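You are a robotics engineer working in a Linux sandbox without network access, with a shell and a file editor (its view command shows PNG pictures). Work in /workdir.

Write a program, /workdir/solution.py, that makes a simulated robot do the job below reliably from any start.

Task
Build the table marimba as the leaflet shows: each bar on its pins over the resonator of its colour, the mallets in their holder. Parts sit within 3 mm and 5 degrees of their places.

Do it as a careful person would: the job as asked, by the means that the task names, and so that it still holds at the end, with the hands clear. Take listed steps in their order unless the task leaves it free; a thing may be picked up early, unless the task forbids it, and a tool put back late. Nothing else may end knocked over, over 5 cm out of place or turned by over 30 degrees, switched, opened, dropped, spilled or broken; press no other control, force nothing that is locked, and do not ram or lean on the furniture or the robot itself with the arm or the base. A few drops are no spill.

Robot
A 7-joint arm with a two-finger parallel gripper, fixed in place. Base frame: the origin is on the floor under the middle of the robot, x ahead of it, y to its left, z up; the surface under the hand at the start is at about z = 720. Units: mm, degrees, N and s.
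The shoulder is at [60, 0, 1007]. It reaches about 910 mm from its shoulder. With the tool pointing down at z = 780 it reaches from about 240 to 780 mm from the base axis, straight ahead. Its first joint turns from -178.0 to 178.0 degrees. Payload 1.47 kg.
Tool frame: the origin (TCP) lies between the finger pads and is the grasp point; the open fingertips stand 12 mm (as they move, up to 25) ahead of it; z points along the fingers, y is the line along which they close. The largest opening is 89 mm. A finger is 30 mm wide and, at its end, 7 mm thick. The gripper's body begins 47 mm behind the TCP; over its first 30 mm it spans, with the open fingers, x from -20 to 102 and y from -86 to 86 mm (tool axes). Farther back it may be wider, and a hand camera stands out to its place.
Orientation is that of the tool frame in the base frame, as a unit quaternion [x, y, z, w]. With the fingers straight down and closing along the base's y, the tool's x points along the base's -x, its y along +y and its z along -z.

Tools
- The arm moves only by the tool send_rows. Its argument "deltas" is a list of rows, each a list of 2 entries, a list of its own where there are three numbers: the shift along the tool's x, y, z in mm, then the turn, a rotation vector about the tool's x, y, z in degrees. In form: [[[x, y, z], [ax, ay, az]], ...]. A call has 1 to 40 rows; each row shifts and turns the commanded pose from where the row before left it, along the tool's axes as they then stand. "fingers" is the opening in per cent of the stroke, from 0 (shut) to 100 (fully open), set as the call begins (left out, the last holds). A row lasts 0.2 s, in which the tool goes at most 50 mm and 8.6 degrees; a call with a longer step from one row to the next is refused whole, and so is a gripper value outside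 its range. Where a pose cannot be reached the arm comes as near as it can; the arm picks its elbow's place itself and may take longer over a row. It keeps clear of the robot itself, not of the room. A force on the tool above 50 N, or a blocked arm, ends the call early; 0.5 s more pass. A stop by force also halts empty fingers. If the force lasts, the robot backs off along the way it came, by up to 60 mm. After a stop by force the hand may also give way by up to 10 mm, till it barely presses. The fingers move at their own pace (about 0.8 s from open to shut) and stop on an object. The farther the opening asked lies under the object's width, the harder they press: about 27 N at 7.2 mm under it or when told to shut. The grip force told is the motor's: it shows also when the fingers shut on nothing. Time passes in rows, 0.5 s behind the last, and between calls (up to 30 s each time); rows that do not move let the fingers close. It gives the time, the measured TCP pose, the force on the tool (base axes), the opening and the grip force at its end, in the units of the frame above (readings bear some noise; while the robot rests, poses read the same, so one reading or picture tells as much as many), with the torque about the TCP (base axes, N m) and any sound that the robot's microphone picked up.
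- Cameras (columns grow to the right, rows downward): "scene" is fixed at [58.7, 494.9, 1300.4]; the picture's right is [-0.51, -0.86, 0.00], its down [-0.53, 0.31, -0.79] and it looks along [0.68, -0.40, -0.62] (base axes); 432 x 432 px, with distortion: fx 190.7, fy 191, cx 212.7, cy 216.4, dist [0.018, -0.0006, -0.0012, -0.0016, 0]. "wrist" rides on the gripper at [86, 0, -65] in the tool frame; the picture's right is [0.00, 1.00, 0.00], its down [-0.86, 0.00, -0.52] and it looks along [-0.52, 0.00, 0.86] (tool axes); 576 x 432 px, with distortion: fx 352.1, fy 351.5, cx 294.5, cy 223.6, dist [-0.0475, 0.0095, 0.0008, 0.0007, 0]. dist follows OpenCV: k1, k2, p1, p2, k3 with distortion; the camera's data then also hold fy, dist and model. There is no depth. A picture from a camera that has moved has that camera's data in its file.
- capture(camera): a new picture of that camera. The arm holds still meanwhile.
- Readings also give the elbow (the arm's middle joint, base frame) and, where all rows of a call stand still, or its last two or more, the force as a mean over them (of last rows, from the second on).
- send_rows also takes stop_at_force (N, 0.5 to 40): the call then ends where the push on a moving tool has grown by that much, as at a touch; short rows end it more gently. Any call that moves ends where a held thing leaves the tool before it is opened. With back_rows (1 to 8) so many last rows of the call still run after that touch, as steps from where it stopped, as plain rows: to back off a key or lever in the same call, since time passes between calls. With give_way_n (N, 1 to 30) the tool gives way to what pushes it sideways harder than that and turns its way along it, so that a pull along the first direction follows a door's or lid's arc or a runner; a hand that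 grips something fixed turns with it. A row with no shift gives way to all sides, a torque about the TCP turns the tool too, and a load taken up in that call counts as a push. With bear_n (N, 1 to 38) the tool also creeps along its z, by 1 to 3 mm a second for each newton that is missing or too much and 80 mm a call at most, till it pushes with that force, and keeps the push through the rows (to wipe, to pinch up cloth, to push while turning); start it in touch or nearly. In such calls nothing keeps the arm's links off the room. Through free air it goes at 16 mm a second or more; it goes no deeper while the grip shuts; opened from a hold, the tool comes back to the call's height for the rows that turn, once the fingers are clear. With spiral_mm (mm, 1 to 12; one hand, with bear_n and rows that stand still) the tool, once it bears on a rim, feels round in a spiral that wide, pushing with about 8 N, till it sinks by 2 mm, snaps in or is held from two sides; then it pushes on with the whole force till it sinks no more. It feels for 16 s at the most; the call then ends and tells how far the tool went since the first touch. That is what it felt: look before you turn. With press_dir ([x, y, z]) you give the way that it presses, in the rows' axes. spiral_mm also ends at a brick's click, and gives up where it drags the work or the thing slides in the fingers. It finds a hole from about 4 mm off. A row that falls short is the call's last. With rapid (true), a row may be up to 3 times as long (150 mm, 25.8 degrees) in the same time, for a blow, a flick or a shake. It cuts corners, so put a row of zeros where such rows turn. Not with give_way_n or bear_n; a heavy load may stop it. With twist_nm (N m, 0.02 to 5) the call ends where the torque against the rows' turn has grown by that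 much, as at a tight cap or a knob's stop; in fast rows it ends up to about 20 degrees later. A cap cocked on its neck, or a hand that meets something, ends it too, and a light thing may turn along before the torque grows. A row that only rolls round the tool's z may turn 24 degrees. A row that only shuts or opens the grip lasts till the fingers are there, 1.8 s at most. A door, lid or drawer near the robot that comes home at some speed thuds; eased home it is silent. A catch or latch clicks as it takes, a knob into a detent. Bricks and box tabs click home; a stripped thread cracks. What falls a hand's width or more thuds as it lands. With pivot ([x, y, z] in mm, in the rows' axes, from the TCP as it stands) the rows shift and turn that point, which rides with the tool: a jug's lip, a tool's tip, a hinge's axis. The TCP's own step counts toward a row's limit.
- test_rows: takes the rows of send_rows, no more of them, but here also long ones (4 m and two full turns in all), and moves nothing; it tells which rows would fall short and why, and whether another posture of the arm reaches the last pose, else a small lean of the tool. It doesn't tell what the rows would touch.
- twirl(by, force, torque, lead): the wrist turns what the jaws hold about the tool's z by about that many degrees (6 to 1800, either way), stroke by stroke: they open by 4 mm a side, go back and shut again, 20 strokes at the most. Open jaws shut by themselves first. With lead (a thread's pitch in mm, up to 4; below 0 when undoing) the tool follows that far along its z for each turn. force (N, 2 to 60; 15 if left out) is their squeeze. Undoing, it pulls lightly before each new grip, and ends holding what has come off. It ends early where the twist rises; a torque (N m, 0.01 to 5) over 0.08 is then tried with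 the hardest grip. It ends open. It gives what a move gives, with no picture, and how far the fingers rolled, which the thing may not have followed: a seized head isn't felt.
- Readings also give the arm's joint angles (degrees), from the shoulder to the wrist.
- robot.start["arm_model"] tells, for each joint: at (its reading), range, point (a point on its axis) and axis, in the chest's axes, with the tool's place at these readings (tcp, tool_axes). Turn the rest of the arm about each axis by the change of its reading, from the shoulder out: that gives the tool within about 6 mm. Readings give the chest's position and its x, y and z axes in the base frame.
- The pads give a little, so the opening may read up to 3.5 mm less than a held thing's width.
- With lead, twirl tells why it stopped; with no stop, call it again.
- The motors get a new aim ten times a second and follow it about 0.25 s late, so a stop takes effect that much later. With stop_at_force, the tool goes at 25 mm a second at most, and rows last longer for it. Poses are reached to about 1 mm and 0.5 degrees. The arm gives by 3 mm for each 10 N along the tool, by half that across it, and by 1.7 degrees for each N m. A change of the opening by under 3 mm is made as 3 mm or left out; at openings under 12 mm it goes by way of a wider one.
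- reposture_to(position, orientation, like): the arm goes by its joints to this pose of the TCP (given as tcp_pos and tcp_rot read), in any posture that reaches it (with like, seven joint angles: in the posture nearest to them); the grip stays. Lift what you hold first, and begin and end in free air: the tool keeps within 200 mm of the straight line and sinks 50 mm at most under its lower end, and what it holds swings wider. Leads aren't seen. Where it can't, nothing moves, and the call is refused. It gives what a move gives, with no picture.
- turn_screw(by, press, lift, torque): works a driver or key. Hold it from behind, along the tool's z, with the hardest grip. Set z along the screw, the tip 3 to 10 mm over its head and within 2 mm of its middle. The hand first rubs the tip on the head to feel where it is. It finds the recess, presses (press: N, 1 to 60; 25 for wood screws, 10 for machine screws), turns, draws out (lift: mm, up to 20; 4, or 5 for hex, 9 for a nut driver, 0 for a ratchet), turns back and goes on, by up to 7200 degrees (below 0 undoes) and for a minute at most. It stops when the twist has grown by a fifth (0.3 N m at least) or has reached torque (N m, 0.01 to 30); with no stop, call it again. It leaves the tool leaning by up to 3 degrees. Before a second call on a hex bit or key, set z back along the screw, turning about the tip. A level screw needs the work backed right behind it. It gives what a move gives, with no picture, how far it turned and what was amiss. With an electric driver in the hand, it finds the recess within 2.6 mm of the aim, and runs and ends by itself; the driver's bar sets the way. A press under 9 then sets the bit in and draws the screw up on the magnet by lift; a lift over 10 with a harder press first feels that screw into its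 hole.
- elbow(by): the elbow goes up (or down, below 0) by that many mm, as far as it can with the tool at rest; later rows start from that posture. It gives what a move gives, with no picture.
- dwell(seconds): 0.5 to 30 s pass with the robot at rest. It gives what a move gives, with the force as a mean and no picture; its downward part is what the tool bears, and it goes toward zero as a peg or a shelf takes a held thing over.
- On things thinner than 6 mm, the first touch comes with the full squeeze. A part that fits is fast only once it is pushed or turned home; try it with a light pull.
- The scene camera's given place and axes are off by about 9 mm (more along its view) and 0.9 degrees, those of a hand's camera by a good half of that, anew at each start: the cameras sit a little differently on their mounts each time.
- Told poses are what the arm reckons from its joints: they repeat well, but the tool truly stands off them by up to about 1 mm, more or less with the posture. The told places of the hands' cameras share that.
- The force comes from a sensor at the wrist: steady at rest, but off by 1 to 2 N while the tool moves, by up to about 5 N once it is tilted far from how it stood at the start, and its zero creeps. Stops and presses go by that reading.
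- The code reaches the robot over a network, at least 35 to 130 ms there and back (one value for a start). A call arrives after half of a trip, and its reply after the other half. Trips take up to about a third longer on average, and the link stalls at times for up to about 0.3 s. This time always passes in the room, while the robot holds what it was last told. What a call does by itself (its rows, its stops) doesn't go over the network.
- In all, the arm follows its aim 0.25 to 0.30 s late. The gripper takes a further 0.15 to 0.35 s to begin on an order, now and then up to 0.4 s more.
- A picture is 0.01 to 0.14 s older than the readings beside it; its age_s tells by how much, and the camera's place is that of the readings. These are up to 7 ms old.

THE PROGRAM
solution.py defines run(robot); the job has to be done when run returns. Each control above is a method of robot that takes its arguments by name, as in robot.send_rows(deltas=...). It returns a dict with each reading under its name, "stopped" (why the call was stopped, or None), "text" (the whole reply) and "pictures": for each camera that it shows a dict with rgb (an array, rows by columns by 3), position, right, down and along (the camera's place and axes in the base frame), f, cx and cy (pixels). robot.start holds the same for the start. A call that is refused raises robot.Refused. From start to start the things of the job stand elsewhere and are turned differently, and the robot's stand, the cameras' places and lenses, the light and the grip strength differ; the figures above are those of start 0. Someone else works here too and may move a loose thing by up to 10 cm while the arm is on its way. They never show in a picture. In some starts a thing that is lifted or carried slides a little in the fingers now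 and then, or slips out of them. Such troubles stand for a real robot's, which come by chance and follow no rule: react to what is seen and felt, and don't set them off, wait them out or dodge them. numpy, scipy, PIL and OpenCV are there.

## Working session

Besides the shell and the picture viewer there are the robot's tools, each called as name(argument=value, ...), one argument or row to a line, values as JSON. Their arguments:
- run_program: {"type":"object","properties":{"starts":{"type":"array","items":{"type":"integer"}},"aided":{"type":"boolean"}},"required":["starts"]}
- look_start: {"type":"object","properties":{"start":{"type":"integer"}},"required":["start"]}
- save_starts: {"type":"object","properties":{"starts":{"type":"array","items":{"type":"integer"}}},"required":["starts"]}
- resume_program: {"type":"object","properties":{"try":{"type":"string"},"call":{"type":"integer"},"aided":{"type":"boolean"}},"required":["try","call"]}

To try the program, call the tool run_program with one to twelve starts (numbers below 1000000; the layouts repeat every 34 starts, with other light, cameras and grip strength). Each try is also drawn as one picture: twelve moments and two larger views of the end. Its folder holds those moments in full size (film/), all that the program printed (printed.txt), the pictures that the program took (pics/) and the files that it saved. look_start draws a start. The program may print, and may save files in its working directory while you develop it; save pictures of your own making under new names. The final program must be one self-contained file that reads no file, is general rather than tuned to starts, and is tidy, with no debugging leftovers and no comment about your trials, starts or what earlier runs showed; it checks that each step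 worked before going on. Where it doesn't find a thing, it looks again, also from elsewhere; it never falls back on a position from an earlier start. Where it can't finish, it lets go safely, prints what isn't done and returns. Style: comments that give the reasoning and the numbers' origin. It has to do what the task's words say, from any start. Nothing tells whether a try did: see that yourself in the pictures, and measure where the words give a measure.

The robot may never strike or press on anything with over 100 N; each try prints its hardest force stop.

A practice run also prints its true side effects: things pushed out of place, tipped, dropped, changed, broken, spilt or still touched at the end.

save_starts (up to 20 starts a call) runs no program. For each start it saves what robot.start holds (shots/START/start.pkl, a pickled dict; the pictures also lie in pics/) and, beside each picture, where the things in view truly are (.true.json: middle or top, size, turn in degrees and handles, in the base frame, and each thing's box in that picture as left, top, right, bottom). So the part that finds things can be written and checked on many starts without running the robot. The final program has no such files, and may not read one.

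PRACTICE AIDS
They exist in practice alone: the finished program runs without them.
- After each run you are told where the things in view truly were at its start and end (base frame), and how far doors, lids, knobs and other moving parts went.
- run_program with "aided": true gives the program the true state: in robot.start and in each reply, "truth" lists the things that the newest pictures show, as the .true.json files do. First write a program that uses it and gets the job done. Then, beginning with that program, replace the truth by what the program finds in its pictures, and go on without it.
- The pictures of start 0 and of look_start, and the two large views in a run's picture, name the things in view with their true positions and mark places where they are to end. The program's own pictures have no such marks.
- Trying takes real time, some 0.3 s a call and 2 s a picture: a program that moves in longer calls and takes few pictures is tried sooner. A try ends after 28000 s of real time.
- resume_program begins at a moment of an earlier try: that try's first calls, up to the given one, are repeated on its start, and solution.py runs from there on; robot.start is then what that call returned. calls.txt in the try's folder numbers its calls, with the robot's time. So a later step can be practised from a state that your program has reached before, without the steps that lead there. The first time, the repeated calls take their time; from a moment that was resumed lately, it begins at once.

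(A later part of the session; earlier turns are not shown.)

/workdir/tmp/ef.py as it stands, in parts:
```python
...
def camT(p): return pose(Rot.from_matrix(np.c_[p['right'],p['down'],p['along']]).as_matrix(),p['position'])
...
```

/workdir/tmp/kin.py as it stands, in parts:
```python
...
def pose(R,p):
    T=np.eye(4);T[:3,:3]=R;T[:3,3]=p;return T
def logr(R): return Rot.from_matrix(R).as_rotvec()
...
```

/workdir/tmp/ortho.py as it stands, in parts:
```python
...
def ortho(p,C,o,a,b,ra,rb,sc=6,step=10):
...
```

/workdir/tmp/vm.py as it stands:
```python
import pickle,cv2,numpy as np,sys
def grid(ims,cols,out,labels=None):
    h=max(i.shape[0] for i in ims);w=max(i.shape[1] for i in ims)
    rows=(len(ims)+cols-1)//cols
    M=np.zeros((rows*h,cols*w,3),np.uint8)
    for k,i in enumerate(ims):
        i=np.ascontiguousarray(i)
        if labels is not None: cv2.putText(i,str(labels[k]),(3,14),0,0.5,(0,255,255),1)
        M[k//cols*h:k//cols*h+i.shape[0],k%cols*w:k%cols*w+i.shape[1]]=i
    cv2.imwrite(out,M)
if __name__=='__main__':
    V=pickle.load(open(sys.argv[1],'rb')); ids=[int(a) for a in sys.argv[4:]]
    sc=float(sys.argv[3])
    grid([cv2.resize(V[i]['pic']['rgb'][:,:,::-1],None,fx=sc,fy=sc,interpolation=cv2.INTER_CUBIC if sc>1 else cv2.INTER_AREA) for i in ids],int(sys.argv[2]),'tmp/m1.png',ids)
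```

run_program(
  starts=[3,5,8,11,15,17,23,27,29,30,32,20],
  aided=true,
)

```text
start 3: the program ran to its end; ended at 24 s after 18 calls; force stops 0; side effects: none; picture: runs/007_start3/film.png
truly, at the start (base frame, mm): red resonator middle [627.0, 314.0, 742.0], turned 38.0 degrees; red marimba bar middle [393.0, -300.0, 742.0], turned -90.0 degrees; orange resonator middle [606.0, -340.0, 777.0], turned -161.0 degrees; orange marimba bar middle [393.0, 255.0, 742.0], turned -90.0 degrees; yellow resonator middle [597.0, 505.0, 734.0], turned 160.0 degrees; yellow marimba bar middle [492.0, 464.0, 734.0], turned 5.0 degrees; green resonator middle [540.0, -355.0, 769.0], turned -90.0 degrees; green marimba bar middle [393.0, -245.0, 742.0], turned -90.0 degrees; teal resonator middle [604.0, 235.0, 765.0], turned 89.0 degrees; teal marimba bar middle [381.0, 467.0, 732.0], turned 97.0 degrees; blue resonator middle [540.0, -300.0, 761.0], turned -90.0 degrees; blue marimba bar middle [433.0, -369.0, 742.0], turned 83.0 degrees; purple resonator middle [629.0, 387.0, 757.0], turned 83.0 degrees; purple marimba bar middle [393.0, 310.0, 742.0], turned -90.0 degrees; inlaid front panel middle [401.0, 10.0, 753.0], turned -90.0 degrees; pin rail middle [357.0, 10.0, 745.0], turned -90.0 degrees
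truly, at the end (base frame, mm): red resonator middle [627.0, 314.0, 742.0], turned 38.0 degrees; red marimba bar middle [393.0, -300.0, 742.0], turned -90.0 degrees; orange resonator middle [606.0, -340.0, 777.0], turned -161.0 degrees; orange marimba bar middle [393.0, 255.0, 742.0], turned -90.0 degrees; yellow resonator middle [597.0, 505.0, 734.0], turned 160.0 degrees; yellow marimba bar middle [492.0, 464.0, 734.0], turned 5.0 degrees; green resonator middle [540.0, -355.0, 769.0], turned -90.0 degrees; green marimba bar middle [393.0, -245.0, 742.0], turned -90.0 degrees; teal resonator middle [604.0, 235.0, 765.0], turned 89.0 degrees; teal marimba bar middle [381.0, 467.0, 732.0], turned 97.0 degrees; blue resonator middle [540.0, -300.0, 761.0], turned -90.0 degrees; blue marimba bar middle [433.0, -369.0, 742.0], turned 83.0 degrees; purple resonator middle [629.0, 387.0, 757.0], turned 83.0 degrees; purple marimba bar middle [393.0, 310.0, 742.0], turned -90.0 degrees; inlaid front panel middle [401.0, 10.0, 753.0], turned -90.0 degrees; pin rail middle [357.0, 10.0, 745.0], turned -90.0 degrees

start 5: the program ran to its end; ended at 27 s after 18 calls; force stops 0; side effects: none; picture: runs/007_start5/film.png
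truly, at the start (base frame, mm): red resonator middle [673.0, 346.0, 742.0], turned 76.0 degrees; red marimba bar middle [443.0, -250.0, 742.0], turned -90.0 degrees; orange resonator middle [643.0, -214.0, 777.0], turned 162.0 degrees; orange marimba bar middle [443.0, 305.0, 742.0], turned -90.0 degrees; yellow resonator middle [586.0, 555.0, 734.0], turned -83.0 degrees; yellow marimba bar middle [443.0, 415.0, 742.0], turned -90.0 degrees; green resonator middle [542.0, -299.0, 769.0], turned 101.0 degrees; green marimba bar middle [443.0, -195.0, 742.0], turned -90.0 degrees; teal resonator middle [670.0, 276.0, 765.0], turned 87.0 degrees; teal marimba bar middle [403.0, 532.0, 732.0], turned -128.0 degrees; blue resonator middle [633.0, -275.0, 761.0], turned -109.0 degrees; blue marimba bar middle [353.0, -306.0, 736.0], turned 79.0 degrees; purple resonator middle [670.0, 451.0, 757.0], turned 43.0 degrees; purple marimba bar middle [443.0, 360.0, 742.0], turned -90.0 degrees; inlaid front panel middle [451.0, 60.0, 753.0], turned -90.0 degrees; pin rail middle [331.0, 18.0, 736.0], turned 90.0 degrees
truly, at the end (base frame, mm): red resonator middle [673.0, 346.0, 742.0], turned 76.0 degrees; red marimba bar middle [443.0, -250.0, 742.0], turned -90.0 degrees; orange resonator middle [643.0, -214.0, 777.0], turned 162.0 degrees; orange marimba bar middle [443.0, 305.0, 742.0], turned -90.0 degrees; yellow resonator middle [586.0, 555.0, 734.0], turned -83.0 degrees; yellow marimba bar middle [443.0, 415.0, 742.0], turned -90.0 degrees; green resonator middle [542.0, -299.0, 769.0], turned 101.0 degrees; green marimba bar middle [443.0, -195.0, 742.0], turned -90.0 degrees; teal resonator middle [670.0, 276.0, 765.0], turned 87.0 degrees; teal marimba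 bar middle [403.0, 532.0, 732.0], turned -128.0 degrees; blue resonator middle [633.0, -275.0, 761.0], turned -109.0 degrees; blue marimba bar middle [353.0, -306.0, 736.0], turned 79.0 degrees; purple resonator middle [670.0, 451.0, 757.0], turned 43.0 degrees; purple marimba bar middle [443.0, 360.0, 742.0], turned -90.0 degrees; inlaid front panel middle [451.0, 60.0, 753.0], turned -90.0 degrees; pin rail middle [331.0, 18.0, 736.0], turned 90.0 degrees

start 8: the program ran to its end; ended at 29 s after 18 calls; force stops 0; side effects: none; picture: runs/007_start8/film.png
truly, at the start (base frame, mm): red resonator middle [704.0, 297.0, 746.0], turned -174.0 degrees; red marimba bar middle [493.0, -250.0, 742.0], turned -90.0 degrees; orange resonator middle [596.0, -187.0, 777.0], turned -82.0 degrees; orange marimba bar middle [493.0, 305.0, 742.0], turned -90.0 degrees; yellow resonator middle [726.0, 487.0, 773.0], turned 161.0 degrees; yellow marimba bar middle [400.0, 424.0, 735.0], turned 4.0 degrees; green resonator middle [714.0, -228.0, 769.0], turned -110.0 degrees; green marimba bar middle [493.0, -195.0, 742.0], turned -90.0 degrees; teal resonator middle [640.0, 305.0, 765.0], turned -90.0 degrees; teal marimba bar middle [520.0, 498.0, 740.0], turned -111.0 degrees; blue resonator middle [691.0, -338.0, 761.0], turned 167.0 degrees; blue marimba bar middle [493.0, -305.0, 742.0], turned -90.0 degrees; purple resonator middle [640.0, 415.0, 757.0], turned -90.0 degrees; purple marimba bar middle [530.0, 389.0, 742.0], turned 41.0 degrees; inlaid front panel middle [501.0, 60.0, 753.0], turned -90.0 degrees; pin rail middle [457.0, 60.0, 745.0], turned -90.0 degrees
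truly, at the end (base frame, mm): red resonator middle [704.0, 297.0, 746.0], turned -174.0 degrees; red marimba bar middle [493.0, -250.0, 742.0], turned -90.0 degrees; orange resonator middle [596.0, -187.0, 777.0], turned -82.0 degrees; orange marimba bar middle [493.0, 305.0, 742.0], turned -90.0 degrees; yellow resonator middle [726.0, 487.0, 773.0], turned 161.0 degrees; yellow marimba bar middle [400.0, 424.0, 735.0], turned 4.0 degrees; green resonator middle [714.0, -228.0, 769.0], turned -110.0 degrees; green marimba bar middle [493.0, -195.0, 742.0], turned -90.0 degrees; teal resonator middle [640.0, 305.0, 765.0], turned -90.0 degrees; teal marimba bar middle [520.0, 498.0, 740.0], turned -111.0 degrees; blue resonator middle [691.0, -338.0, 761.0], turned 167.0 degrees; blue marimba bar middle [493.0, -305.0, 742.0], turned -90.0 degrees; purple resonator middle [640.0, 415.0, 757.0], turned -90.0 degrees; purple marimba bar middle [530.0, 389.0, 742.0], turned 41.0 degrees; inlaid front panel middle [501.0, 60.0, 753.0], turned -90.0 degrees; pin rail middle [457.0, 60.0, 745.0], turned -90.0 degrees

start 11: the program ran to its end; ended at 20 s after 16 calls; force stops 0; side effects: none; picture: runs/007_start11/film.png
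truly, at the start (base frame, mm): red resonator middle [540.0, 260.0, 781.0], turned -90.0 degrees; red marimba bar middle [393.0, -350.0, 742.0], turned -90.0 degrees; orange resonator middle [591.0, -342.0, 777.0], turned -57.0 degrees; orange marimba bar middle [277.0, 305.0, 730.0], turned 177.0 degrees; yellow resonator middle [587.0, 461.0, 734.0], turned 168.0 degrees; yellow marimba bar middle [433.0, 176.0, 740.0], turned -92.0 degrees; green resonator middle [611.0, -281.0, 769.0], turned -162.0 degrees; green marimba bar middle [393.0, -295.0, 742.0], turned -90.0 degrees; teal resonator middle [617.0, 220.0, 765.0], turned 172.0 degrees; teal marimba bar middle [454.0, 396.0, 739.0], turned 56.0 degrees; blue resonator middle [591.0, -437.0, 761.0], turned 71.0 degrees; blue marimba bar middle [377.0, -433.0, 740.0], turned 39.0 degrees; purple resonator middle [624.0, 375.0, 757.0], turned 111.0 degrees; purple marimba bar middle [367.0, 264.0, 740.0], turned 36.0 degrees; inlaid front panel middle [401.0, -40.0, 753.0], turned -90.0 degrees; pin rail middle [357.0, -40.0, 745.0], turned -90.0 degrees
truly, at the end (base frame, mm): red resonator middle [540.0, 260.0, 781.0], turned -90.0 degrees; red marimba bar middle [393.0, -350.0, 742.0], turned -90.0 degrees; orange resonator middle [591.0, -342.0, 777.0], turned -57.0 degrees; orange marimba bar middle [277.0, 305.0, 730.0], turned 177.0 degrees; yellow resonator middle [587.0, 461.0, 734.0], turned 168.0 degrees; yellow marimba bar middle [433.0, 176.0, 740.0], turned -92.0 degrees; green resonator middle [611.0, -281.0, 769.0], turned -162.0 degrees; green marimba bar middle [393.0, -295.0, 742.0], turned -90.0 degrees; teal resonator middle [617.0, 220.0, 765.0], turned 172.0 degrees; teal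 marimba bar middle [454.0, 396.0, 739.0], turned 56.0 degrees; blue resonator middle [591.0, -437.0, 761.0], turned 71.0 degrees; blue marimba bar middle [377.0, -433.0, 740.0], turned 39.0 degrees; purple resonator middle [624.0, 375.0, 757.0], turned 111.0 degrees; purple marimba bar middle [367.0, 264.0, 740.0], turned 36.0 degrees; inlaid front panel middle [401.0, -40.0, 753.0], turned -90.0 degrees; pin rail middle [357.0, -40.0, 745.0], turned -90.0 degrees
no ik [555. -35. 830.] 155 [ -16.26  -16.13    0.    122.05   15.92   74.12 -175.89]

start 15: the program ran to its end; ended at 22 s after 16 calls; force stops 0; side effects: none; picture: runs/007_start15/film.png
truly, at the start (base frame, mm): red resonator middle [540.0, 260.0, 781.0], turned -90.0 degrees; red marimba bar middle [393.0, -350.0, 742.0], turned -90.0 degrees; orange resonator middle [611.0, -297.0, 777.0], turned -179.0 degrees; orange marimba bar middle [416.0, 178.0, 741.0], turned -89.0 degrees; yellow resonator middle [539.0, 416.0, 764.0], turned -92.0 degrees; yellow marimba bar middle [393.0, 315.0, 742.0], turned -90.0 degrees; green resonator middle [469.0, -412.0, 769.0], turned 162.0 degrees; green marimba bar middle [393.0, -295.0, 742.0], turned -90.0 degrees; teal resonator middle [584.0, 193.0, 765.0], turned 33.0 degrees; teal marimba bar middle [376.0, 420.0, 733.0], turned -144.0 degrees; blue resonator middle [616.0, -355.0, 761.0], turned -161.0 degrees; blue marimba bar middle [345.0, -410.0, 742.0], turned 82.0 degrees; purple resonator middle [605.0, 353.0, 757.0], turned 133.0 degrees; purple marimba bar middle [332.0, 261.0, 740.0], turned 101.0 degrees; inlaid front panel middle [401.0, -40.0, 753.0], turned -90.0 degrees; pin rail middle [357.0, -40.0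, 745.0], turned -90.0 degrees
truly, at the end (base frame, mm): red resonator middle [540.0, 260.0, 781.0], turned -90.0 degrees; red marimba bar middle [393.0, -350.0, 742.0], turned -90.0 degrees; orange resonator middle [611.0, -297.0, 777.0], turned -179.0 degrees; orange marimba bar middle [416.0, 178.0, 741.0], turned -89.0 degrees; yellow resonator middle [539.0, 416.0, 764.0], turned -92.0 degrees; yellow marimba bar middle [393.0, 315.0, 742.0], turned -90.0 degrees; green resonator middle [469.0, -412.0, 769.0], turned 162.0 degrees; green marimba bar middle [393.0, -295.0, 742.0], turned -90.0 degrees; teal resonator middle [584.0, 193.0, 765.0], turned 33.0 degrees; teal marimba bar middle [376.0, 420.0, 733.0], turned -144.0 degrees; blue resonator middle [616.0, -355.0, 761.0], turned -161.0 degrees; blue marimba bar middle [345.0, -410.0, 742.0], turned 82.0 degrees; purple resonator middle [605.0, 353.0, 757.0], turned 133.0 degrees; purple marimba bar middle [332.0, 261.0, 740.0], turned 101.0 degrees; inlaid front panel middle [401.0, -40.0, 753.0], turned -90.0 degrees; pin rail middle [357.0, -40.0, 745.0], turned -90.0 degrees
no ik [555. -35. 830.] 155 [ -16.26  -16.1     0.    122.04   15.92   74.11 -175.89]

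start 17: the program ran to its end; ended at 26 s after 18 calls; force stops 0; side effects: none; picture: runs/007_start17/film.png
truly, at the start (base frame, mm): red resonator middle [656.0, 327.0, 743.0], turned 164.0 degrees; red marimba bar middle [443.0, -300.0, 742.0], turned -90.0 degrees; orange resonator middle [644.0, -303.0, 777.0], turned 83.0 degrees; orange marimba bar middle [443.0, 255.0, 742.0], turned -90.0 degrees; yellow resonator middle [590.0, 420.0, 773.0], turned -90.0 degrees; yellow marimba bar middle [443.0, 365.0, 742.0], turned -90.0 degrees; green resonator middle [536.0, -365.0, 769.0], turned 61.0 degrees; green marimba bar middle [443.0, -245.0, 742.0], turned -90.0 degrees; teal resonator middle [715.0, 247.0, 737.0], turned 87.0 degrees; teal marimba bar middle [411.0, 487.0, 732.0], turned -150.0 degrees; blue resonator middle [658.0, -247.0, 761.0], turned -140.0 degrees; blue marimba bar middle [407.0, -391.0, 740.0], turned -118.0 degrees; purple resonator middle [639.0, 446.0, 757.0], turned -21.0 degrees; purple marimba bar middle [494.0, 318.0, 742.0], turned -96.0 degrees; inlaid front panel middle [451.0, 10.0, 753.0], turned -90.0 degrees; pin rail middle [407.0, 10.0, 745.0], turned -90.0 degrees
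truly, at the end (base frame, mm): red resonator middle [656.0, 327.0, 743.0], turned 164.0 degrees; red marimba bar middle [443.0, -300.0, 742.0], turned -90.0 degrees; orange resonator middle [644.0, -303.0, 777.0], turned 83.0 degrees; orange marimba bar middle [443.0, 255.0, 742.0], turned -90.0 degrees; yellow resonator middle [590.0, 420.0, 773.0], turned -90.0 degrees; yellow marimba bar middle [443.0, 365.0, 742.0], turned -90.0 degrees; green resonator middle [536.0, -365.0, 769.0], turned 61.0 degrees; green marimba bar middle [443.0, -245.0, 742.0], turned -90.0 degrees; teal resonator middle [715.0, 247.0, 737.0], turned 87.0 degrees; teal marimba bar middle [411.0, 487.0, 732.0], turned -150.0 degrees; blue resonator middle [658.0, -247.0, 761.0], turned -140.0 degrees; blue marimba bar middle [407.0, -391.0, 740.0], turned -118.0 degrees; purple resonator middle [639.0, 446.0, 757.0], turned -21.0 degrees; purple marimba bar middle [494.0, 318.0, 742.0], turned -96.0 degrees; inlaid front panel middle [451.0, 10.0, 753.0], turned -90.0 degrees; pin rail middle [407.0, 10.0, 745.0], turned -90.0 degrees

start 23: the program ran to its end; ended at 28 s after 18 calls; force stops 0; side effects: none; picture: runs/007_start23/film.png
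truly, at the start (base frame, mm): red resonator middle [633.0, 314.0, 743.0], turned 9.0 degrees; red marimba bar middle [443.0, -300.0, 742.0], turned -90.0 degrees; orange resonator middle [654.0, -318.0, 777.0], turned 59.0 degrees; orange marimba bar middle [443.0, 255.0, 742.0], turned -90.0 degrees; yellow resonator middle [590.0, 420.0, 773.0], turned -90.0 degrees; yellow marimba bar middle [443.0, 365.0, 742.0], turned -90.0 degrees; green resonator middle [590.0, -355.0, 769.0], turned -90.0 degrees; green marimba bar middle [478.0, -251.0, 742.0], turned -95.0 degrees; teal resonator middle [632.0, 239.0, 765.0], turned -13.0 degrees; teal marimba bar middle [434.0, 459.0, 737.0], turned 124.0 degrees; blue resonator middle [638.0, -368.0, 761.0], turned -90.0 degrees; blue marimba bar middle [443.0, -355.0, 742.0], turned -90.0 degrees; purple resonator middle [669.0, 521.0, 734.0], turned -109.0 degrees; purple marimba bar middle [443.0, 310.0, 742.0], turned -90.0 degrees; inlaid front panel middle [451.0, 10.0, 753.0], turned -90.0 degrees; pin rail middle [407.0, 10.0, 745.0], turned -90.0 degrees
truly, at the end (base frame, mm): red resonator middle [633.0, 314.0, 743.0], turned 9.0 degrees; red marimba bar middle [443.0, -300.0, 742.0], turned -90.0 degrees; orange resonator middle [654.0, -318.0, 777.0], turned 59.0 degrees; orange marimba bar middle [443.0, 255.0, 742.0], turned -90.0 degrees; yellow resonator middle [590.0, 420.0, 773.0], turned -90.0 degrees; yellow marimba bar middle [443.0, 365.0, 742.0], turned -90.0 degrees; green resonator middle [590.0, -355.0, 769.0], turned -90.0 degrees; green marimba bar middle [478.0, -251.0, 742.0], turned -95.0 degrees; teal resonator middle [632.0, 239.0, 765.0], turned -13.0 degrees; teal marimba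 bar middle [434.0, 459.0, 737.0], turned 124.0 degrees; blue resonator middle [638.0, -368.0, 761.0], turned -90.0 degrees; blue marimba bar middle [443.0, -355.0, 742.0], turned -90.0 degrees; purple resonator middle [669.0, 521.0, 734.0], turned -109.0 degrees; purple marimba bar middle [443.0, 310.0, 742.0], turned -90.0 degrees; inlaid front panel middle [451.0, 10.0, 753.0], turned -90.0 degrees; pin rail middle [407.0, 10.0, 745.0], turned -90.0 degrees

start 27: the program ran to its end; ended at 26 s after 18 calls; force stops 0; side effects: none; picture: runs/007_start27/film.png
truly, at the start (base frame, mm): red resonator middle [507.0, 209.0, 748.0], turned 1.0 degrees; red marimba bar middle [343.0, -300.0, 742.0], turned -90.0 degrees; orange resonator middle [542.0, -250.0, 777.0], turned -129.0 degrees; orange marimba bar middle [343.0, 255.0, 742.0], turned -90.0 degrees; yellow resonator middle [568.0, 431.0, 773.0], turned 172.0 degrees; yellow marimba bar middle [335.0, 490.0, 726.0], turned -101.0 degrees; green resonator middle [449.0, -365.0, 769.0], turned 43.0 degrees; green marimba bar middle [343.0, -245.0, 742.0], turned -90.0 degrees; teal resonator middle [553.0, 284.0, 765.0], turned -7.0 degrees; teal marimba bar middle [343.0, 420.0, 742.0], turned -90.0 degrees; blue resonator middle [534.0, -325.0, 761.0], turned -179.0 degrees; blue marimba bar middle [343.0, -355.0, 742.0], turned -90.0 degrees; purple resonator middle [490.0, 365.0, 757.0], turned -90.0 degrees; purple marimba bar middle [292.0, 345.0, 742.0], turned -110.0 degrees; inlaid front panel middle [351.0, 10.0, 753.0], turned -90.0 degrees; pin rail middle [307.0, 10.0, 745.0], turned -90.0 degrees
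truly, at the end (base frame, mm): red resonator middle [507.0, 209.0, 748.0], turned 1.0 degrees; red marimba bar middle [343.0, -300.0, 742.0], turned -90.0 degrees; orange resonator middle [542.0, -250.0, 777.0], turned -129.0 degrees; orange marimba bar middle [343.0, 255.0, 742.0], turned -90.0 degrees; yellow resonator middle [568.0, 431.0, 773.0], turned 172.0 degrees; yellow marimba bar middle [335.0, 490.0, 726.0], turned -101.0 degrees; green resonator middle [449.0, -365.0, 769.0], turned 43.0 degrees; green marimba bar middle [343.0, -245.0, 742.0], turned -90.0 degrees; teal resonator middle [553.0, 284.0, 765.0], turned -7.0 degrees; teal marimba bar middle [343.0, 420.0, 742.0], turned -90.0 degrees; blue resonator middle [534.0, -325.0, 761.0], turned -179.0 degrees; blue marimba bar middle [343.0, -355.0, 742.0], turned -90.0 degrees; purple resonator middle [490.0, 365.0, 757.0], turned -90.0 degrees; purple marimba bar middle [292.0, 345.0, 742.0], turned -110.0 degrees; inlaid front panel middle [351.0, 10.0, 753.0], turned -90.0 degrees; pin rail middle [307.0, 10.0, 745.0], turned -90.0 degrees

start 29: the program ran to its end; ended at 22 s after 16 calls; force stops 0; side effects: none; picture: runs/007_start29/film.png
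truly, at the start (base frame, mm): red resonator middle [613.0, 233.0, 772.0], turned -56.0 degrees; red marimba bar middle [443.0, -350.0, 742.0], turned -90.0 degrees; orange resonator middle [642.0, -291.0, 777.0], turned -17.0 degrees; orange marimba bar middle [374.0, 194.0, 739.0], turned 92.0 degrees; yellow resonator middle [653.0, 399.0, 773.0], turned -33.0 degrees; yellow marimba bar middle [443.0, 315.0, 742.0], turned -90.0 degrees; green resonator middle [527.0, -406.0, 769.0], turned -151.0 degrees; green marimba bar middle [443.0, -295.0, 742.0], turned -90.0 degrees; teal resonator middle [649.0, 195.0, 765.0], turned -107.0 degrees; teal marimba bar middle [372.0, 427.0, 736.0], turned -134.0 degrees; blue resonator middle [651.0, -369.0, 761.0], turned 137.0 degrees; blue marimba bar middle [422.0, -432.0, 740.0], turned 67.0 degrees; purple resonator middle [713.0, 136.0, 737.0], turned -94.0 degrees; purple marimba bar middle [443.0, 260.0, 742.0], turned -90.0 degrees; inlaid front panel middle [451.0, -40.0, 753.0], turned -90.0 degrees; pin rail middle [407.0, -40.0, 745.0], turned -90.0 degrees
truly, at the end (base frame, mm): red resonator middle [613.0, 233.0, 772.0], turned -56.0 degrees; red marimba bar middle [443.0, -350.0, 742.0], turned -90.0 degrees; orange resonator middle [642.0, -291.0, 777.0], turned -17.0 degrees; orange marimba bar middle [374.0, 194.0, 739.0], turned 92.0 degrees; yellow resonator middle [653.0, 399.0, 773.0], turned -33.0 degrees; yellow marimba bar middle [443.0, 315.0, 742.0], turned -90.0 degrees; green resonator middle [527.0, -406.0, 769.0], turned -151.0 degrees; green marimba bar middle [443.0, -295.0, 742.0], turned -90.0 degrees; teal marimba bar middle [372.0, 427.0, 736.0], turned -134.0 degrees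; blue resonator middle [651.0, -369.0, 761.0], turned 137.0 degrees; blue marimba bar middle [422.0, -432.0, 740.0], turned 67.0 degrees; purple marimba bar middle [443.0, 260.0, 742.0], turned -90.0 degrees; inlaid front panel middle [451.0, -40.0, 753.0], turned -90.0 degrees; pin rail middle [407.0, -40.0, 745.0], turned -90.0 degrees; marimba mallet middle [590.0, -465.0, 808.0], turned -90.0 degrees; pin rail middle [365.0, -40.0, 745.0], turned -90.0 degrees
no ik [605. -35. 830.] 155 [ -14.42   -6.85    0.    113.03   15.95   73.39 -174.18]

start 30: the program ran to its end; ended at 25 s after 18 calls; force stops 0; side effects: none; picture: runs/007_start30/film.png
truly, at the start (base frame, mm): red resonator middle [640.0, 230.0, 743.0], turned -45.0 degrees; red marimba bar middle [443.0, -300.0, 742.0], turned -90.0 degrees; orange resonator middle [444.0, -386.0, 777.0], turned -31.0 degrees; orange marimba bar middle [443.0, 255.0, 742.0], turned -90.0 degrees; yellow resonator middle [590.0, 420.0, 773.0], turned -90.0 degrees; yellow marimba bar middle [509.0, 432.0, 735.0], turned 8.0 degrees; green resonator middle [348.0, -361.0, 769.0], turned 81.0 degrees; green marimba bar middle [443.0, -245.0, 742.0], turned -90.0 degrees; teal resonator middle [641.0, 328.0, 765.0], turned -43.0 degrees; teal marimba bar middle [404.0, 490.0, 731.0], turned 124.0 degrees; blue resonator middle [590.0, -300.0, 761.0], turned -90.0 degrees; blue marimba bar middle [660.0, -334.0, 735.0], turned -169.0 degrees; purple resonator middle [659.0, 388.0, 757.0], turned -164.0 degrees; purple marimba bar middle [443.0, 310.0, 742.0], turned -90.0 degrees; inlaid front panel middle [451.0, 10.0, 753.0], turned -90.0 degrees; pin rail middle [407.0, 10.0,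 745.0], turned -90.0 degrees
truly, at the end (base frame, mm): red resonator middle [640.0, 230.0, 743.0], turned -45.0 degrees; red marimba bar middle [443.0, -300.0, 742.0], turned -90.0 degrees; orange resonator middle [444.0, -386.0, 777.0], turned -31.0 degrees; orange marimba bar middle [443.0, 255.0, 742.0], turned -90.0 degrees; yellow resonator middle [590.0, 420.0, 773.0], turned -90.0 degrees; yellow marimba bar middle [509.0, 432.0, 735.0], turned 8.0 degrees; green resonator middle [348.0, -361.0, 769.0], turned 81.0 degrees; green marimba bar middle [443.0, -245.0, 742.0], turned -90.0 degrees; teal resonator middle [641.0, 328.0, 765.0], turned -43.0 degrees; teal marimba bar middle [404.0, 490.0, 731.0], turned 124.0 degrees; blue resonator middle [590.0, -300.0, 761.0], turned -90.0 degrees; blue marimba bar middle [660.0, -334.0, 735.0], turned -169.0 degrees; purple resonator middle [659.0, 388.0, 757.0], turned -164.0 degrees; purple marimba bar middle [443.0, 310.0, 742.0], turned -90.0 degrees; inlaid front panel middle [451.0, 10.0, 753.0], turned -90.0 degrees; pin rail middle [407.0, 10.0, 745.0], turned -90.0 degrees

start 32: the program ran to its end; ended at 26 s after 18 calls; force stops 0; side effects: none; picture: runs/007_start32/film.png
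truly, at the start (base frame, mm): red resonator middle [678.0, 325.0, 743.0], turned -105.0 degrees; red marimba bar middle [443.0, -250.0, 742.0], turned -90.0 degrees; orange resonator middle [331.0, -194.0, 768.0], turned -117.0 degrees; orange marimba bar middle [443.0, 293.0, 742.0], turned 100.0 degrees; yellow resonator middle [590.0, 470.0, 773.0], turned -90.0 degrees; yellow marimba bar middle [370.0, 537.0, 726.0], turned -61.0 degrees; green resonator middle [634.0, -330.0, 769.0], turned -169.0 degrees; green marimba bar middle [443.0, -195.0, 742.0], turned -90.0 degrees; teal resonator middle [590.0, 305.0, 765.0], turned -90.0 degrees; teal marimba bar middle [531.0, 521.0, 733.0], turned -14.0 degrees; blue resonator middle [662.0, -226.0, 761.0], turned 3.0 degrees; blue marimba bar middle [353.0, -314.0, 736.0], turned -109.0 degrees; purple resonator middle [677.0, 465.0, 757.0], turned 61.0 degrees; purple marimba bar middle [443.0, 360.0, 742.0], turned -90.0 degrees; inlaid front panel middle [451.0, 60.0, 753.0], turned -90.0 degrees; pin rail middle [407.0, 60.0, 745.0], turned -90.0 degrees
truly, at the end (base frame, mm): red resonator middle [678.0, 325.0, 743.0], turned -105.0 degrees; red marimba bar middle [443.0, -250.0, 742.0], turned -90.0 degrees; orange resonator middle [331.0, -194.0, 768.0], turned -117.0 degrees; orange marimba bar middle [443.0, 293.0, 742.0], turned 100.0 degrees; yellow resonator middle [590.0, 470.0, 773.0], turned -90.0 degrees; yellow marimba bar middle [370.0, 537.0, 726.0], turned -61.0 degrees; green resonator middle [634.0, -330.0, 769.0], turned -169.0 degrees; green marimba bar middle [443.0, -195.0, 742.0], turned -90.0 degrees; teal resonator middle [590.0, 305.0, 765.0], turned -90.0 degrees; teal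 marimba bar middle [531.0, 521.0, 733.0], turned -14.0 degrees; blue resonator middle [662.0, -226.0, 761.0], turned 3.0 degrees; blue marimba bar middle [353.0, -314.0, 736.0], turned -109.0 degrees; purple resonator middle [677.0, 465.0, 757.0], turned 61.0 degrees; purple marimba bar middle [443.0, 360.0, 742.0], turned -90.0 degrees; inlaid front panel middle [451.0, 60.0, 753.0], turned -90.0 degrees; pin rail middle [407.0, 60.0, 745.0], turned -90.0 degrees

start 20: the program ran to its end; ended at 27 s after 18 calls; force stops 0; side effects: none; picture: runs/007_start20/film.png
truly, at the start (base frame, mm): red resonator middle [640.0, 310.0, 781.0], turned -90.0 degrees; red marimba bar middle [493.0, -300.0, 742.0], turned -90.0 degrees; orange resonator middle [640.0, -245.0, 777.0], turned -90.0 degrees; orange marimba bar middle [516.0, 245.0, 742.0], turned -80.0 degrees; yellow resonator middle [698.0, 438.0, 773.0], turned -164.0 degrees; yellow marimba bar middle [509.0, 327.0, 742.0], turned -84.0 degrees; green resonator middle [677.0, -365.0, 769.0], turned 1.0 degrees; green marimba bar middle [493.0, -245.0, 742.0], turned -90.0 degrees; teal resonator middle [700.0, 288.0, 765.0], turned 177.0 degrees; teal marimba bar middle [478.0, 472.0, 736.0], turned 155.0 degrees; blue resonator middle [693.0, -286.0, 761.0], turned 133.0 degrees; blue marimba bar middle [527.0, -348.0, 742.0], turned 89.0 degrees; purple resonator middle [640.0, 365.0, 757.0], turned -90.0 degrees; purple marimba bar middle [378.0, 331.0, 726.0], turned -179.0 degrees; inlaid front panel middle [501.0, 10.0, 753.0], turned -90.0 degrees; pin rail middle [457.0, 10.0, 745.0], turned -90.0 degrees
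truly, at the end (base frame, mm): red resonator middle [640.0, 310.0, 781.0], turned -90.0 degrees; red marimba bar middle [493.0, -300.0, 742.0], turned -90.0 degrees; orange resonator middle [640.0, -245.0, 777.0], turned -90.0 degrees; orange marimba bar middle [516.0, 245.0, 742.0], turned -80.0 degrees; yellow resonator middle [698.0, 438.0, 773.0], turned -164.0 degrees; yellow marimba bar middle [509.0, 327.0, 742.0], turned -84.0 degrees; green resonator middle [677.0, -365.0, 769.0], turned 1.0 degrees; green marimba bar middle [493.0, -245.0, 742.0], turned -90.0 degrees; teal marimba bar middle [478.0, 472.0, 736.0], turned 155.0 degrees; blue resonator middle [693.0, -286.0, 761.0], turned 133.0 degrees; blue marimba bar middle [527.0, -348.0, 742.0], turned 89.0 degrees; purple resonator middle [640.0, 365.0, 757.0], turned -90.0 degrees; purple marimba bar middle [378.0, 331.0, 726.0], turned -179.0 degrees; inlaid front panel middle [501.0, 10.0, 753.0], turned -90.0 degrees; pin rail middle [457.0, 10.0, 745.0], turned -90.0 degrees; marimba mallet middle [640.0, -415.0, 808.0], turned -90.0 degrees
```

```bash
cd /workdir; ls runs; cat runs/*/printed.txt | grep -a "no ik\|refused" | tail
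```

```text
002_start1
004_start16
005_start21
006_start0
007_start11
007_start15
007_start17
007_start20
007_start23
007_start27
007_start29
007_start3
007_start30
007_start32
007_start5
007_start8
no ik [250 420 720] 140 None
no ik [250 420 720] 140 None
no ik [250 420 720] 140 None
no ik [250 420 720] 140 None
no ik [250 420 720] 140 None
no ik [250 420 720] 140 None
no ik
no ik [555. -35. 830.] 155 [ -16.26  -16.13    0.    122.05   15.92   74.12 -175.89]
no ik [555. -35. 830.] 155 [ -16.26  -16.1     0.    122.04   15.92   74.11 -175.89]
no ik [605. -35. 830.] 155 [ -14.42   -6.85    0.    113.03   15.95   73.39 -174.18]
```

```bash
cd /workdir
python3 - <<'E'
import sys;sys.path.insert(0,'tmp')
from vm import *
ims=[];lab=[]
for s in (29,17,11,30):
    V=pickle.load(open(f'runs/007_start{s}/views.pkl','rb'))['views']
    for i in (0,1,-1): ims.append(V[i]['pic']['rgb'][:,:,::-1]);lab.append((s,i))
grid(ims,3,'tmp/m1.png',lab)
E
```

```text
(no output)
```

View /workdir/tmp/m1.png

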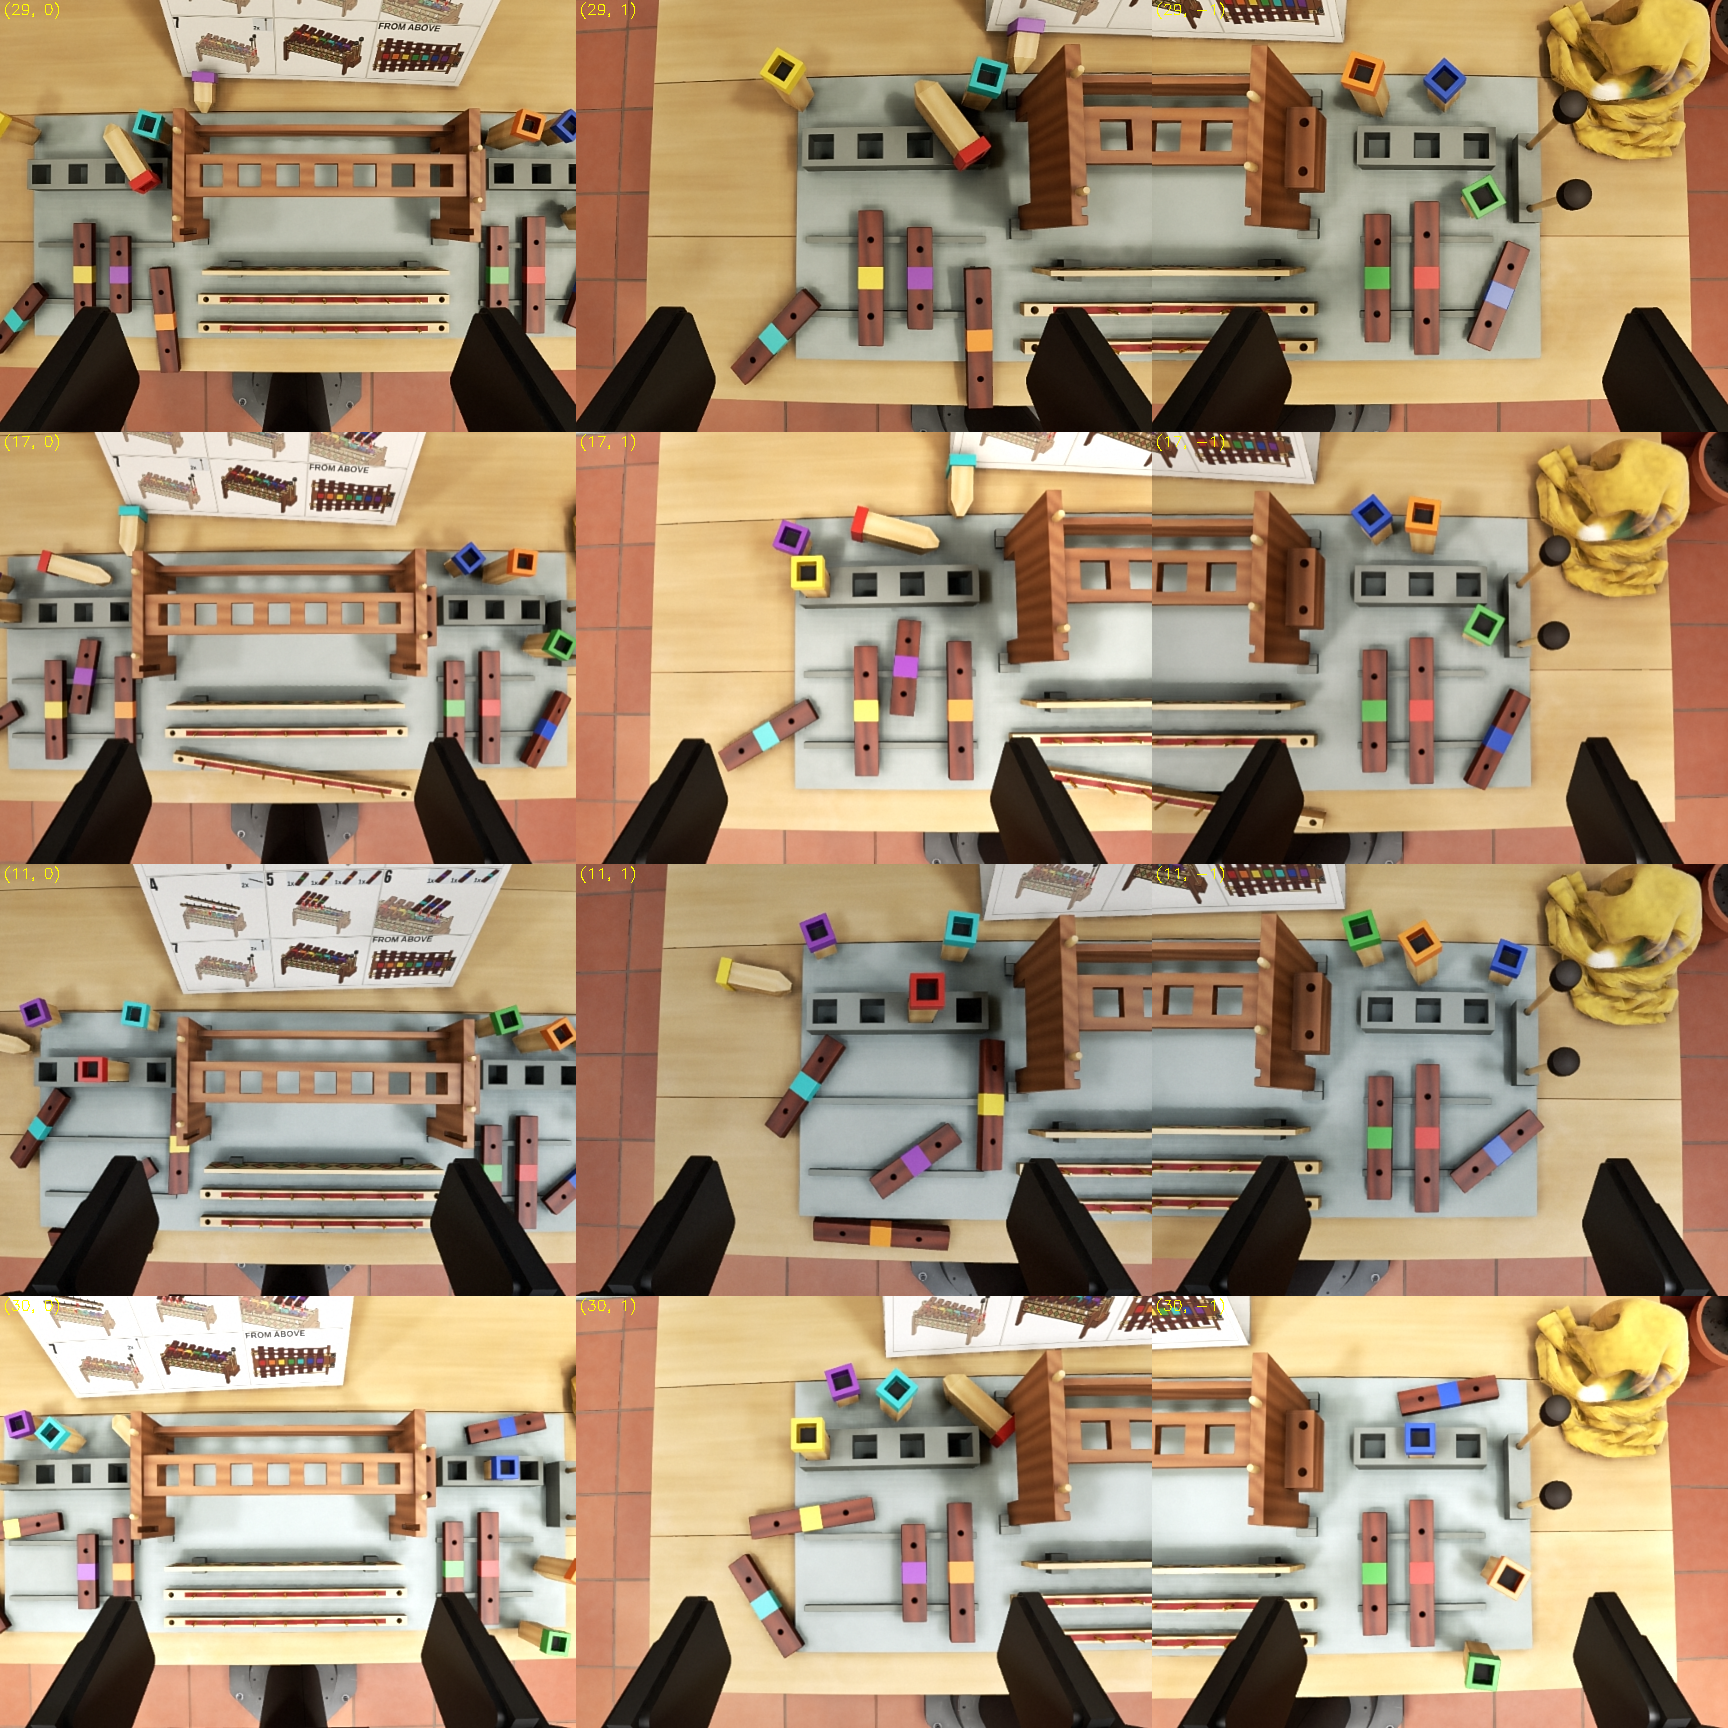

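```bash
cd /workdir; cat > tmp/t2.py <<'E'
from ef import *
import glob
np.set_printoptions(precision=2,suppress=True,linewidth=200)
for f in ['runs/005_start21/views.pkl','runs/006_start0/views.pkl']+sorted(glob.glob('runs/007*/views.pkl'))[:5]:
    V=pickle.load(open(f,'rb'));V=V['views'] if isinstance(V,dict) else V
    V=[v for v in V if v['pic']['rgb'].shape[1]==576]
    A=[];b=[];Rs=[]
    for v in V:
        T=pose(Rot.from_quat(v['r']['tcp_rot']).as_matrix(),v['r']['tcp_pos']);C=camT(v['pic'])
        Rm=np.c_[[0,1,0],[-0.8561,0,-0.5168],[-0.5168,0,0.8561]];R=C[:3,:3]@Rm.T
        A.append(np.c_[R,np.eye(3)]);b.append(C[:3,3]-T[:3,3]);Rs.append(np.degrees(logr(T[:3,:3].T@R)))
    A=np.vstack(A);b=np.concatenate(b);x=np.linalg.lstsq(A,b,rcond=None)[0]
    x3=np.linalg.lstsq(A[:,:3],b,rcond=None)[0]
    print(f[5:16],x,(A@x-b).reshape(-1,3).std(0),x3,(A[:,:3]@x3-b).reshape(-1,3).std(0),np.mean(Rs,0),np.std(Rs,0))
    if '005' in f:
        for v,e in list(zip(V,(b-A[:,:3]@x3).reshape(-1,3)))[::3]: print('  ',e,v['r']['tcp_pos'],v['r']['joint angles'])
E
python3 tmp/t2.py
```

```text
005_start21 [ 86.26   0.08 -64.72   0.02  -0.59  -0.11] [0.16 0.15 0.18] [ 86.23   0.2  -64.61] [0.19 0.16 0.18] [ 0.01 -0.   -0.04] [0.09 0.08 0.07]
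   [ 0.03 -0.33 -0.17] [493.7, 59.9, 1159.5] [9.1, -22.1, 0.1, 113.7, -3.0, 68.7, 9.9]
   [-0.26 -0.53 -0.13] [622.9, 122.2, 1053.3] [10.3, 13.3, 5.3, 88.3, -8.5, 71.5, -132.3]
   [ 0.22 -0.81  0.14] [456.0, 244.1, 932.8] [29.0, 1.1, 2.7, 121.6, -0.3, 57.1, -117.9]
   [ 0.07 -0.72  0.06] [480.8, 201.7, 933.4] [32.9, 1.6, -7.2, 120.9, 0.0, 57.7, 115.7]
   [-0.33 -0.45  0.06] [480.9, 87.6, 932.7] [8.0, -5.2, 3.8, 128.6, 0.3, 56.7, -78.5]
   [-0.1  -0.89  0.3 ] [456.5, 45.9, 933.0] [6.6, -11.2, 0.0, 134.8, 0.0, 56.3, 156.5]
   [-0.13 -0.68 -0.03] [481.2, -81.9, 933.1] [-12.2, -5.4, 1.2, 128.7, 0.0, 56.7, -101.0]
   [ 0.09 -0.5   0.48] [456.7, -124.0, 933.2] [-19.0, -8.1, 1.7, 131.6, 0.1, 56.3, 132.9]
   [ 0.24 -0.35 -0.16] [554.2, -340.5, 982.9] [-34.9, 25.6, 0.5, 80.2, -0.2, 74.3, -34.5]
   [-0.05 -0.69  0.05] [342.1, -239.3, 903.4] [-41.5, -19.4, -1.8, 149.7, 9.2, 42.8, -49.9]
   [ 0.41 -0.53 -0.1 ] [341.5, -69.3, 902.8] [-14.9, -41.1, -0.5, 165.4, 3.0, 46.0, -17.4]
   [ 0.12 -0.69 -0.22] [341.5, 190.7, 903.9] [36.2, -26.6, 0.7, 155.6, -8.1, 43.3, 42.3]
   [ 0.1  -0.46 -0.39] [341.7, 360.5, 903.4] [49.4, -1.4, 5.6, 131.5, -11.4, 44.7, 62.8]
   [-0.   -0.57 -0.14] [561.9, 390.3, 922.0] [37.6, 35.2, 0.4, 75.4, -0.2, 69.4, 37.7]
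006_start0/ [-0.   0.   0.  87.1  0.  64.4] [0. 0. 0.] [ 87.05   0.11 -64.46] [0. 0. 0.] [ 0.14  0.07 -0.  ] [0. 0. 0.]
007_start11 [ 86.33  -0.05 -64.45   0.29  -0.39   0.23] [0.17 0.11 0.18] [ 86.56   0.18 -64.57] [0.21 0.22 0.19] [ 0.06 -0.02  0.04] [0.07 0.06 0.02]
007_start15 [ 86.27  -0.1  -64.8   -0.39   0.28  -0.17] [0.21 0.3  0.26] [ 86.01  -0.26 -64.77] [0.2  0.39 0.26] [-0.02  0.02  0.1 ] [0.05 0.08 0.09]
007_start17 [ 86.1    0.07 -63.98  -0.66  -0.27   0.59] [0.12 0.08 0.21] [ 86.03   0.17 -64.72] [0.25 0.16 0.21] [ 0.05 -0.05 -0.07] [0.05 0.04 0.04]
007_start20 [ 86.61  -0.04 -65.19   0.72   0.08  -0.67] [0.13 0.19 0.11] [ 86.66  -0.07 -64.37] [0.24 0.25 0.1 ] [ 0.02 -0.04  0.06] [0.06 0.06 0.06]
007_start23 [ 86.2   -0.19 -65.1    0.72   0.17  -0.41] [0.12 0.14 0.21] [ 86.34  -0.24 -64.51] [0.21 0.22 0.23] [ 0.02 -0.01  0.11] [0.06 0.05 0.05]
```

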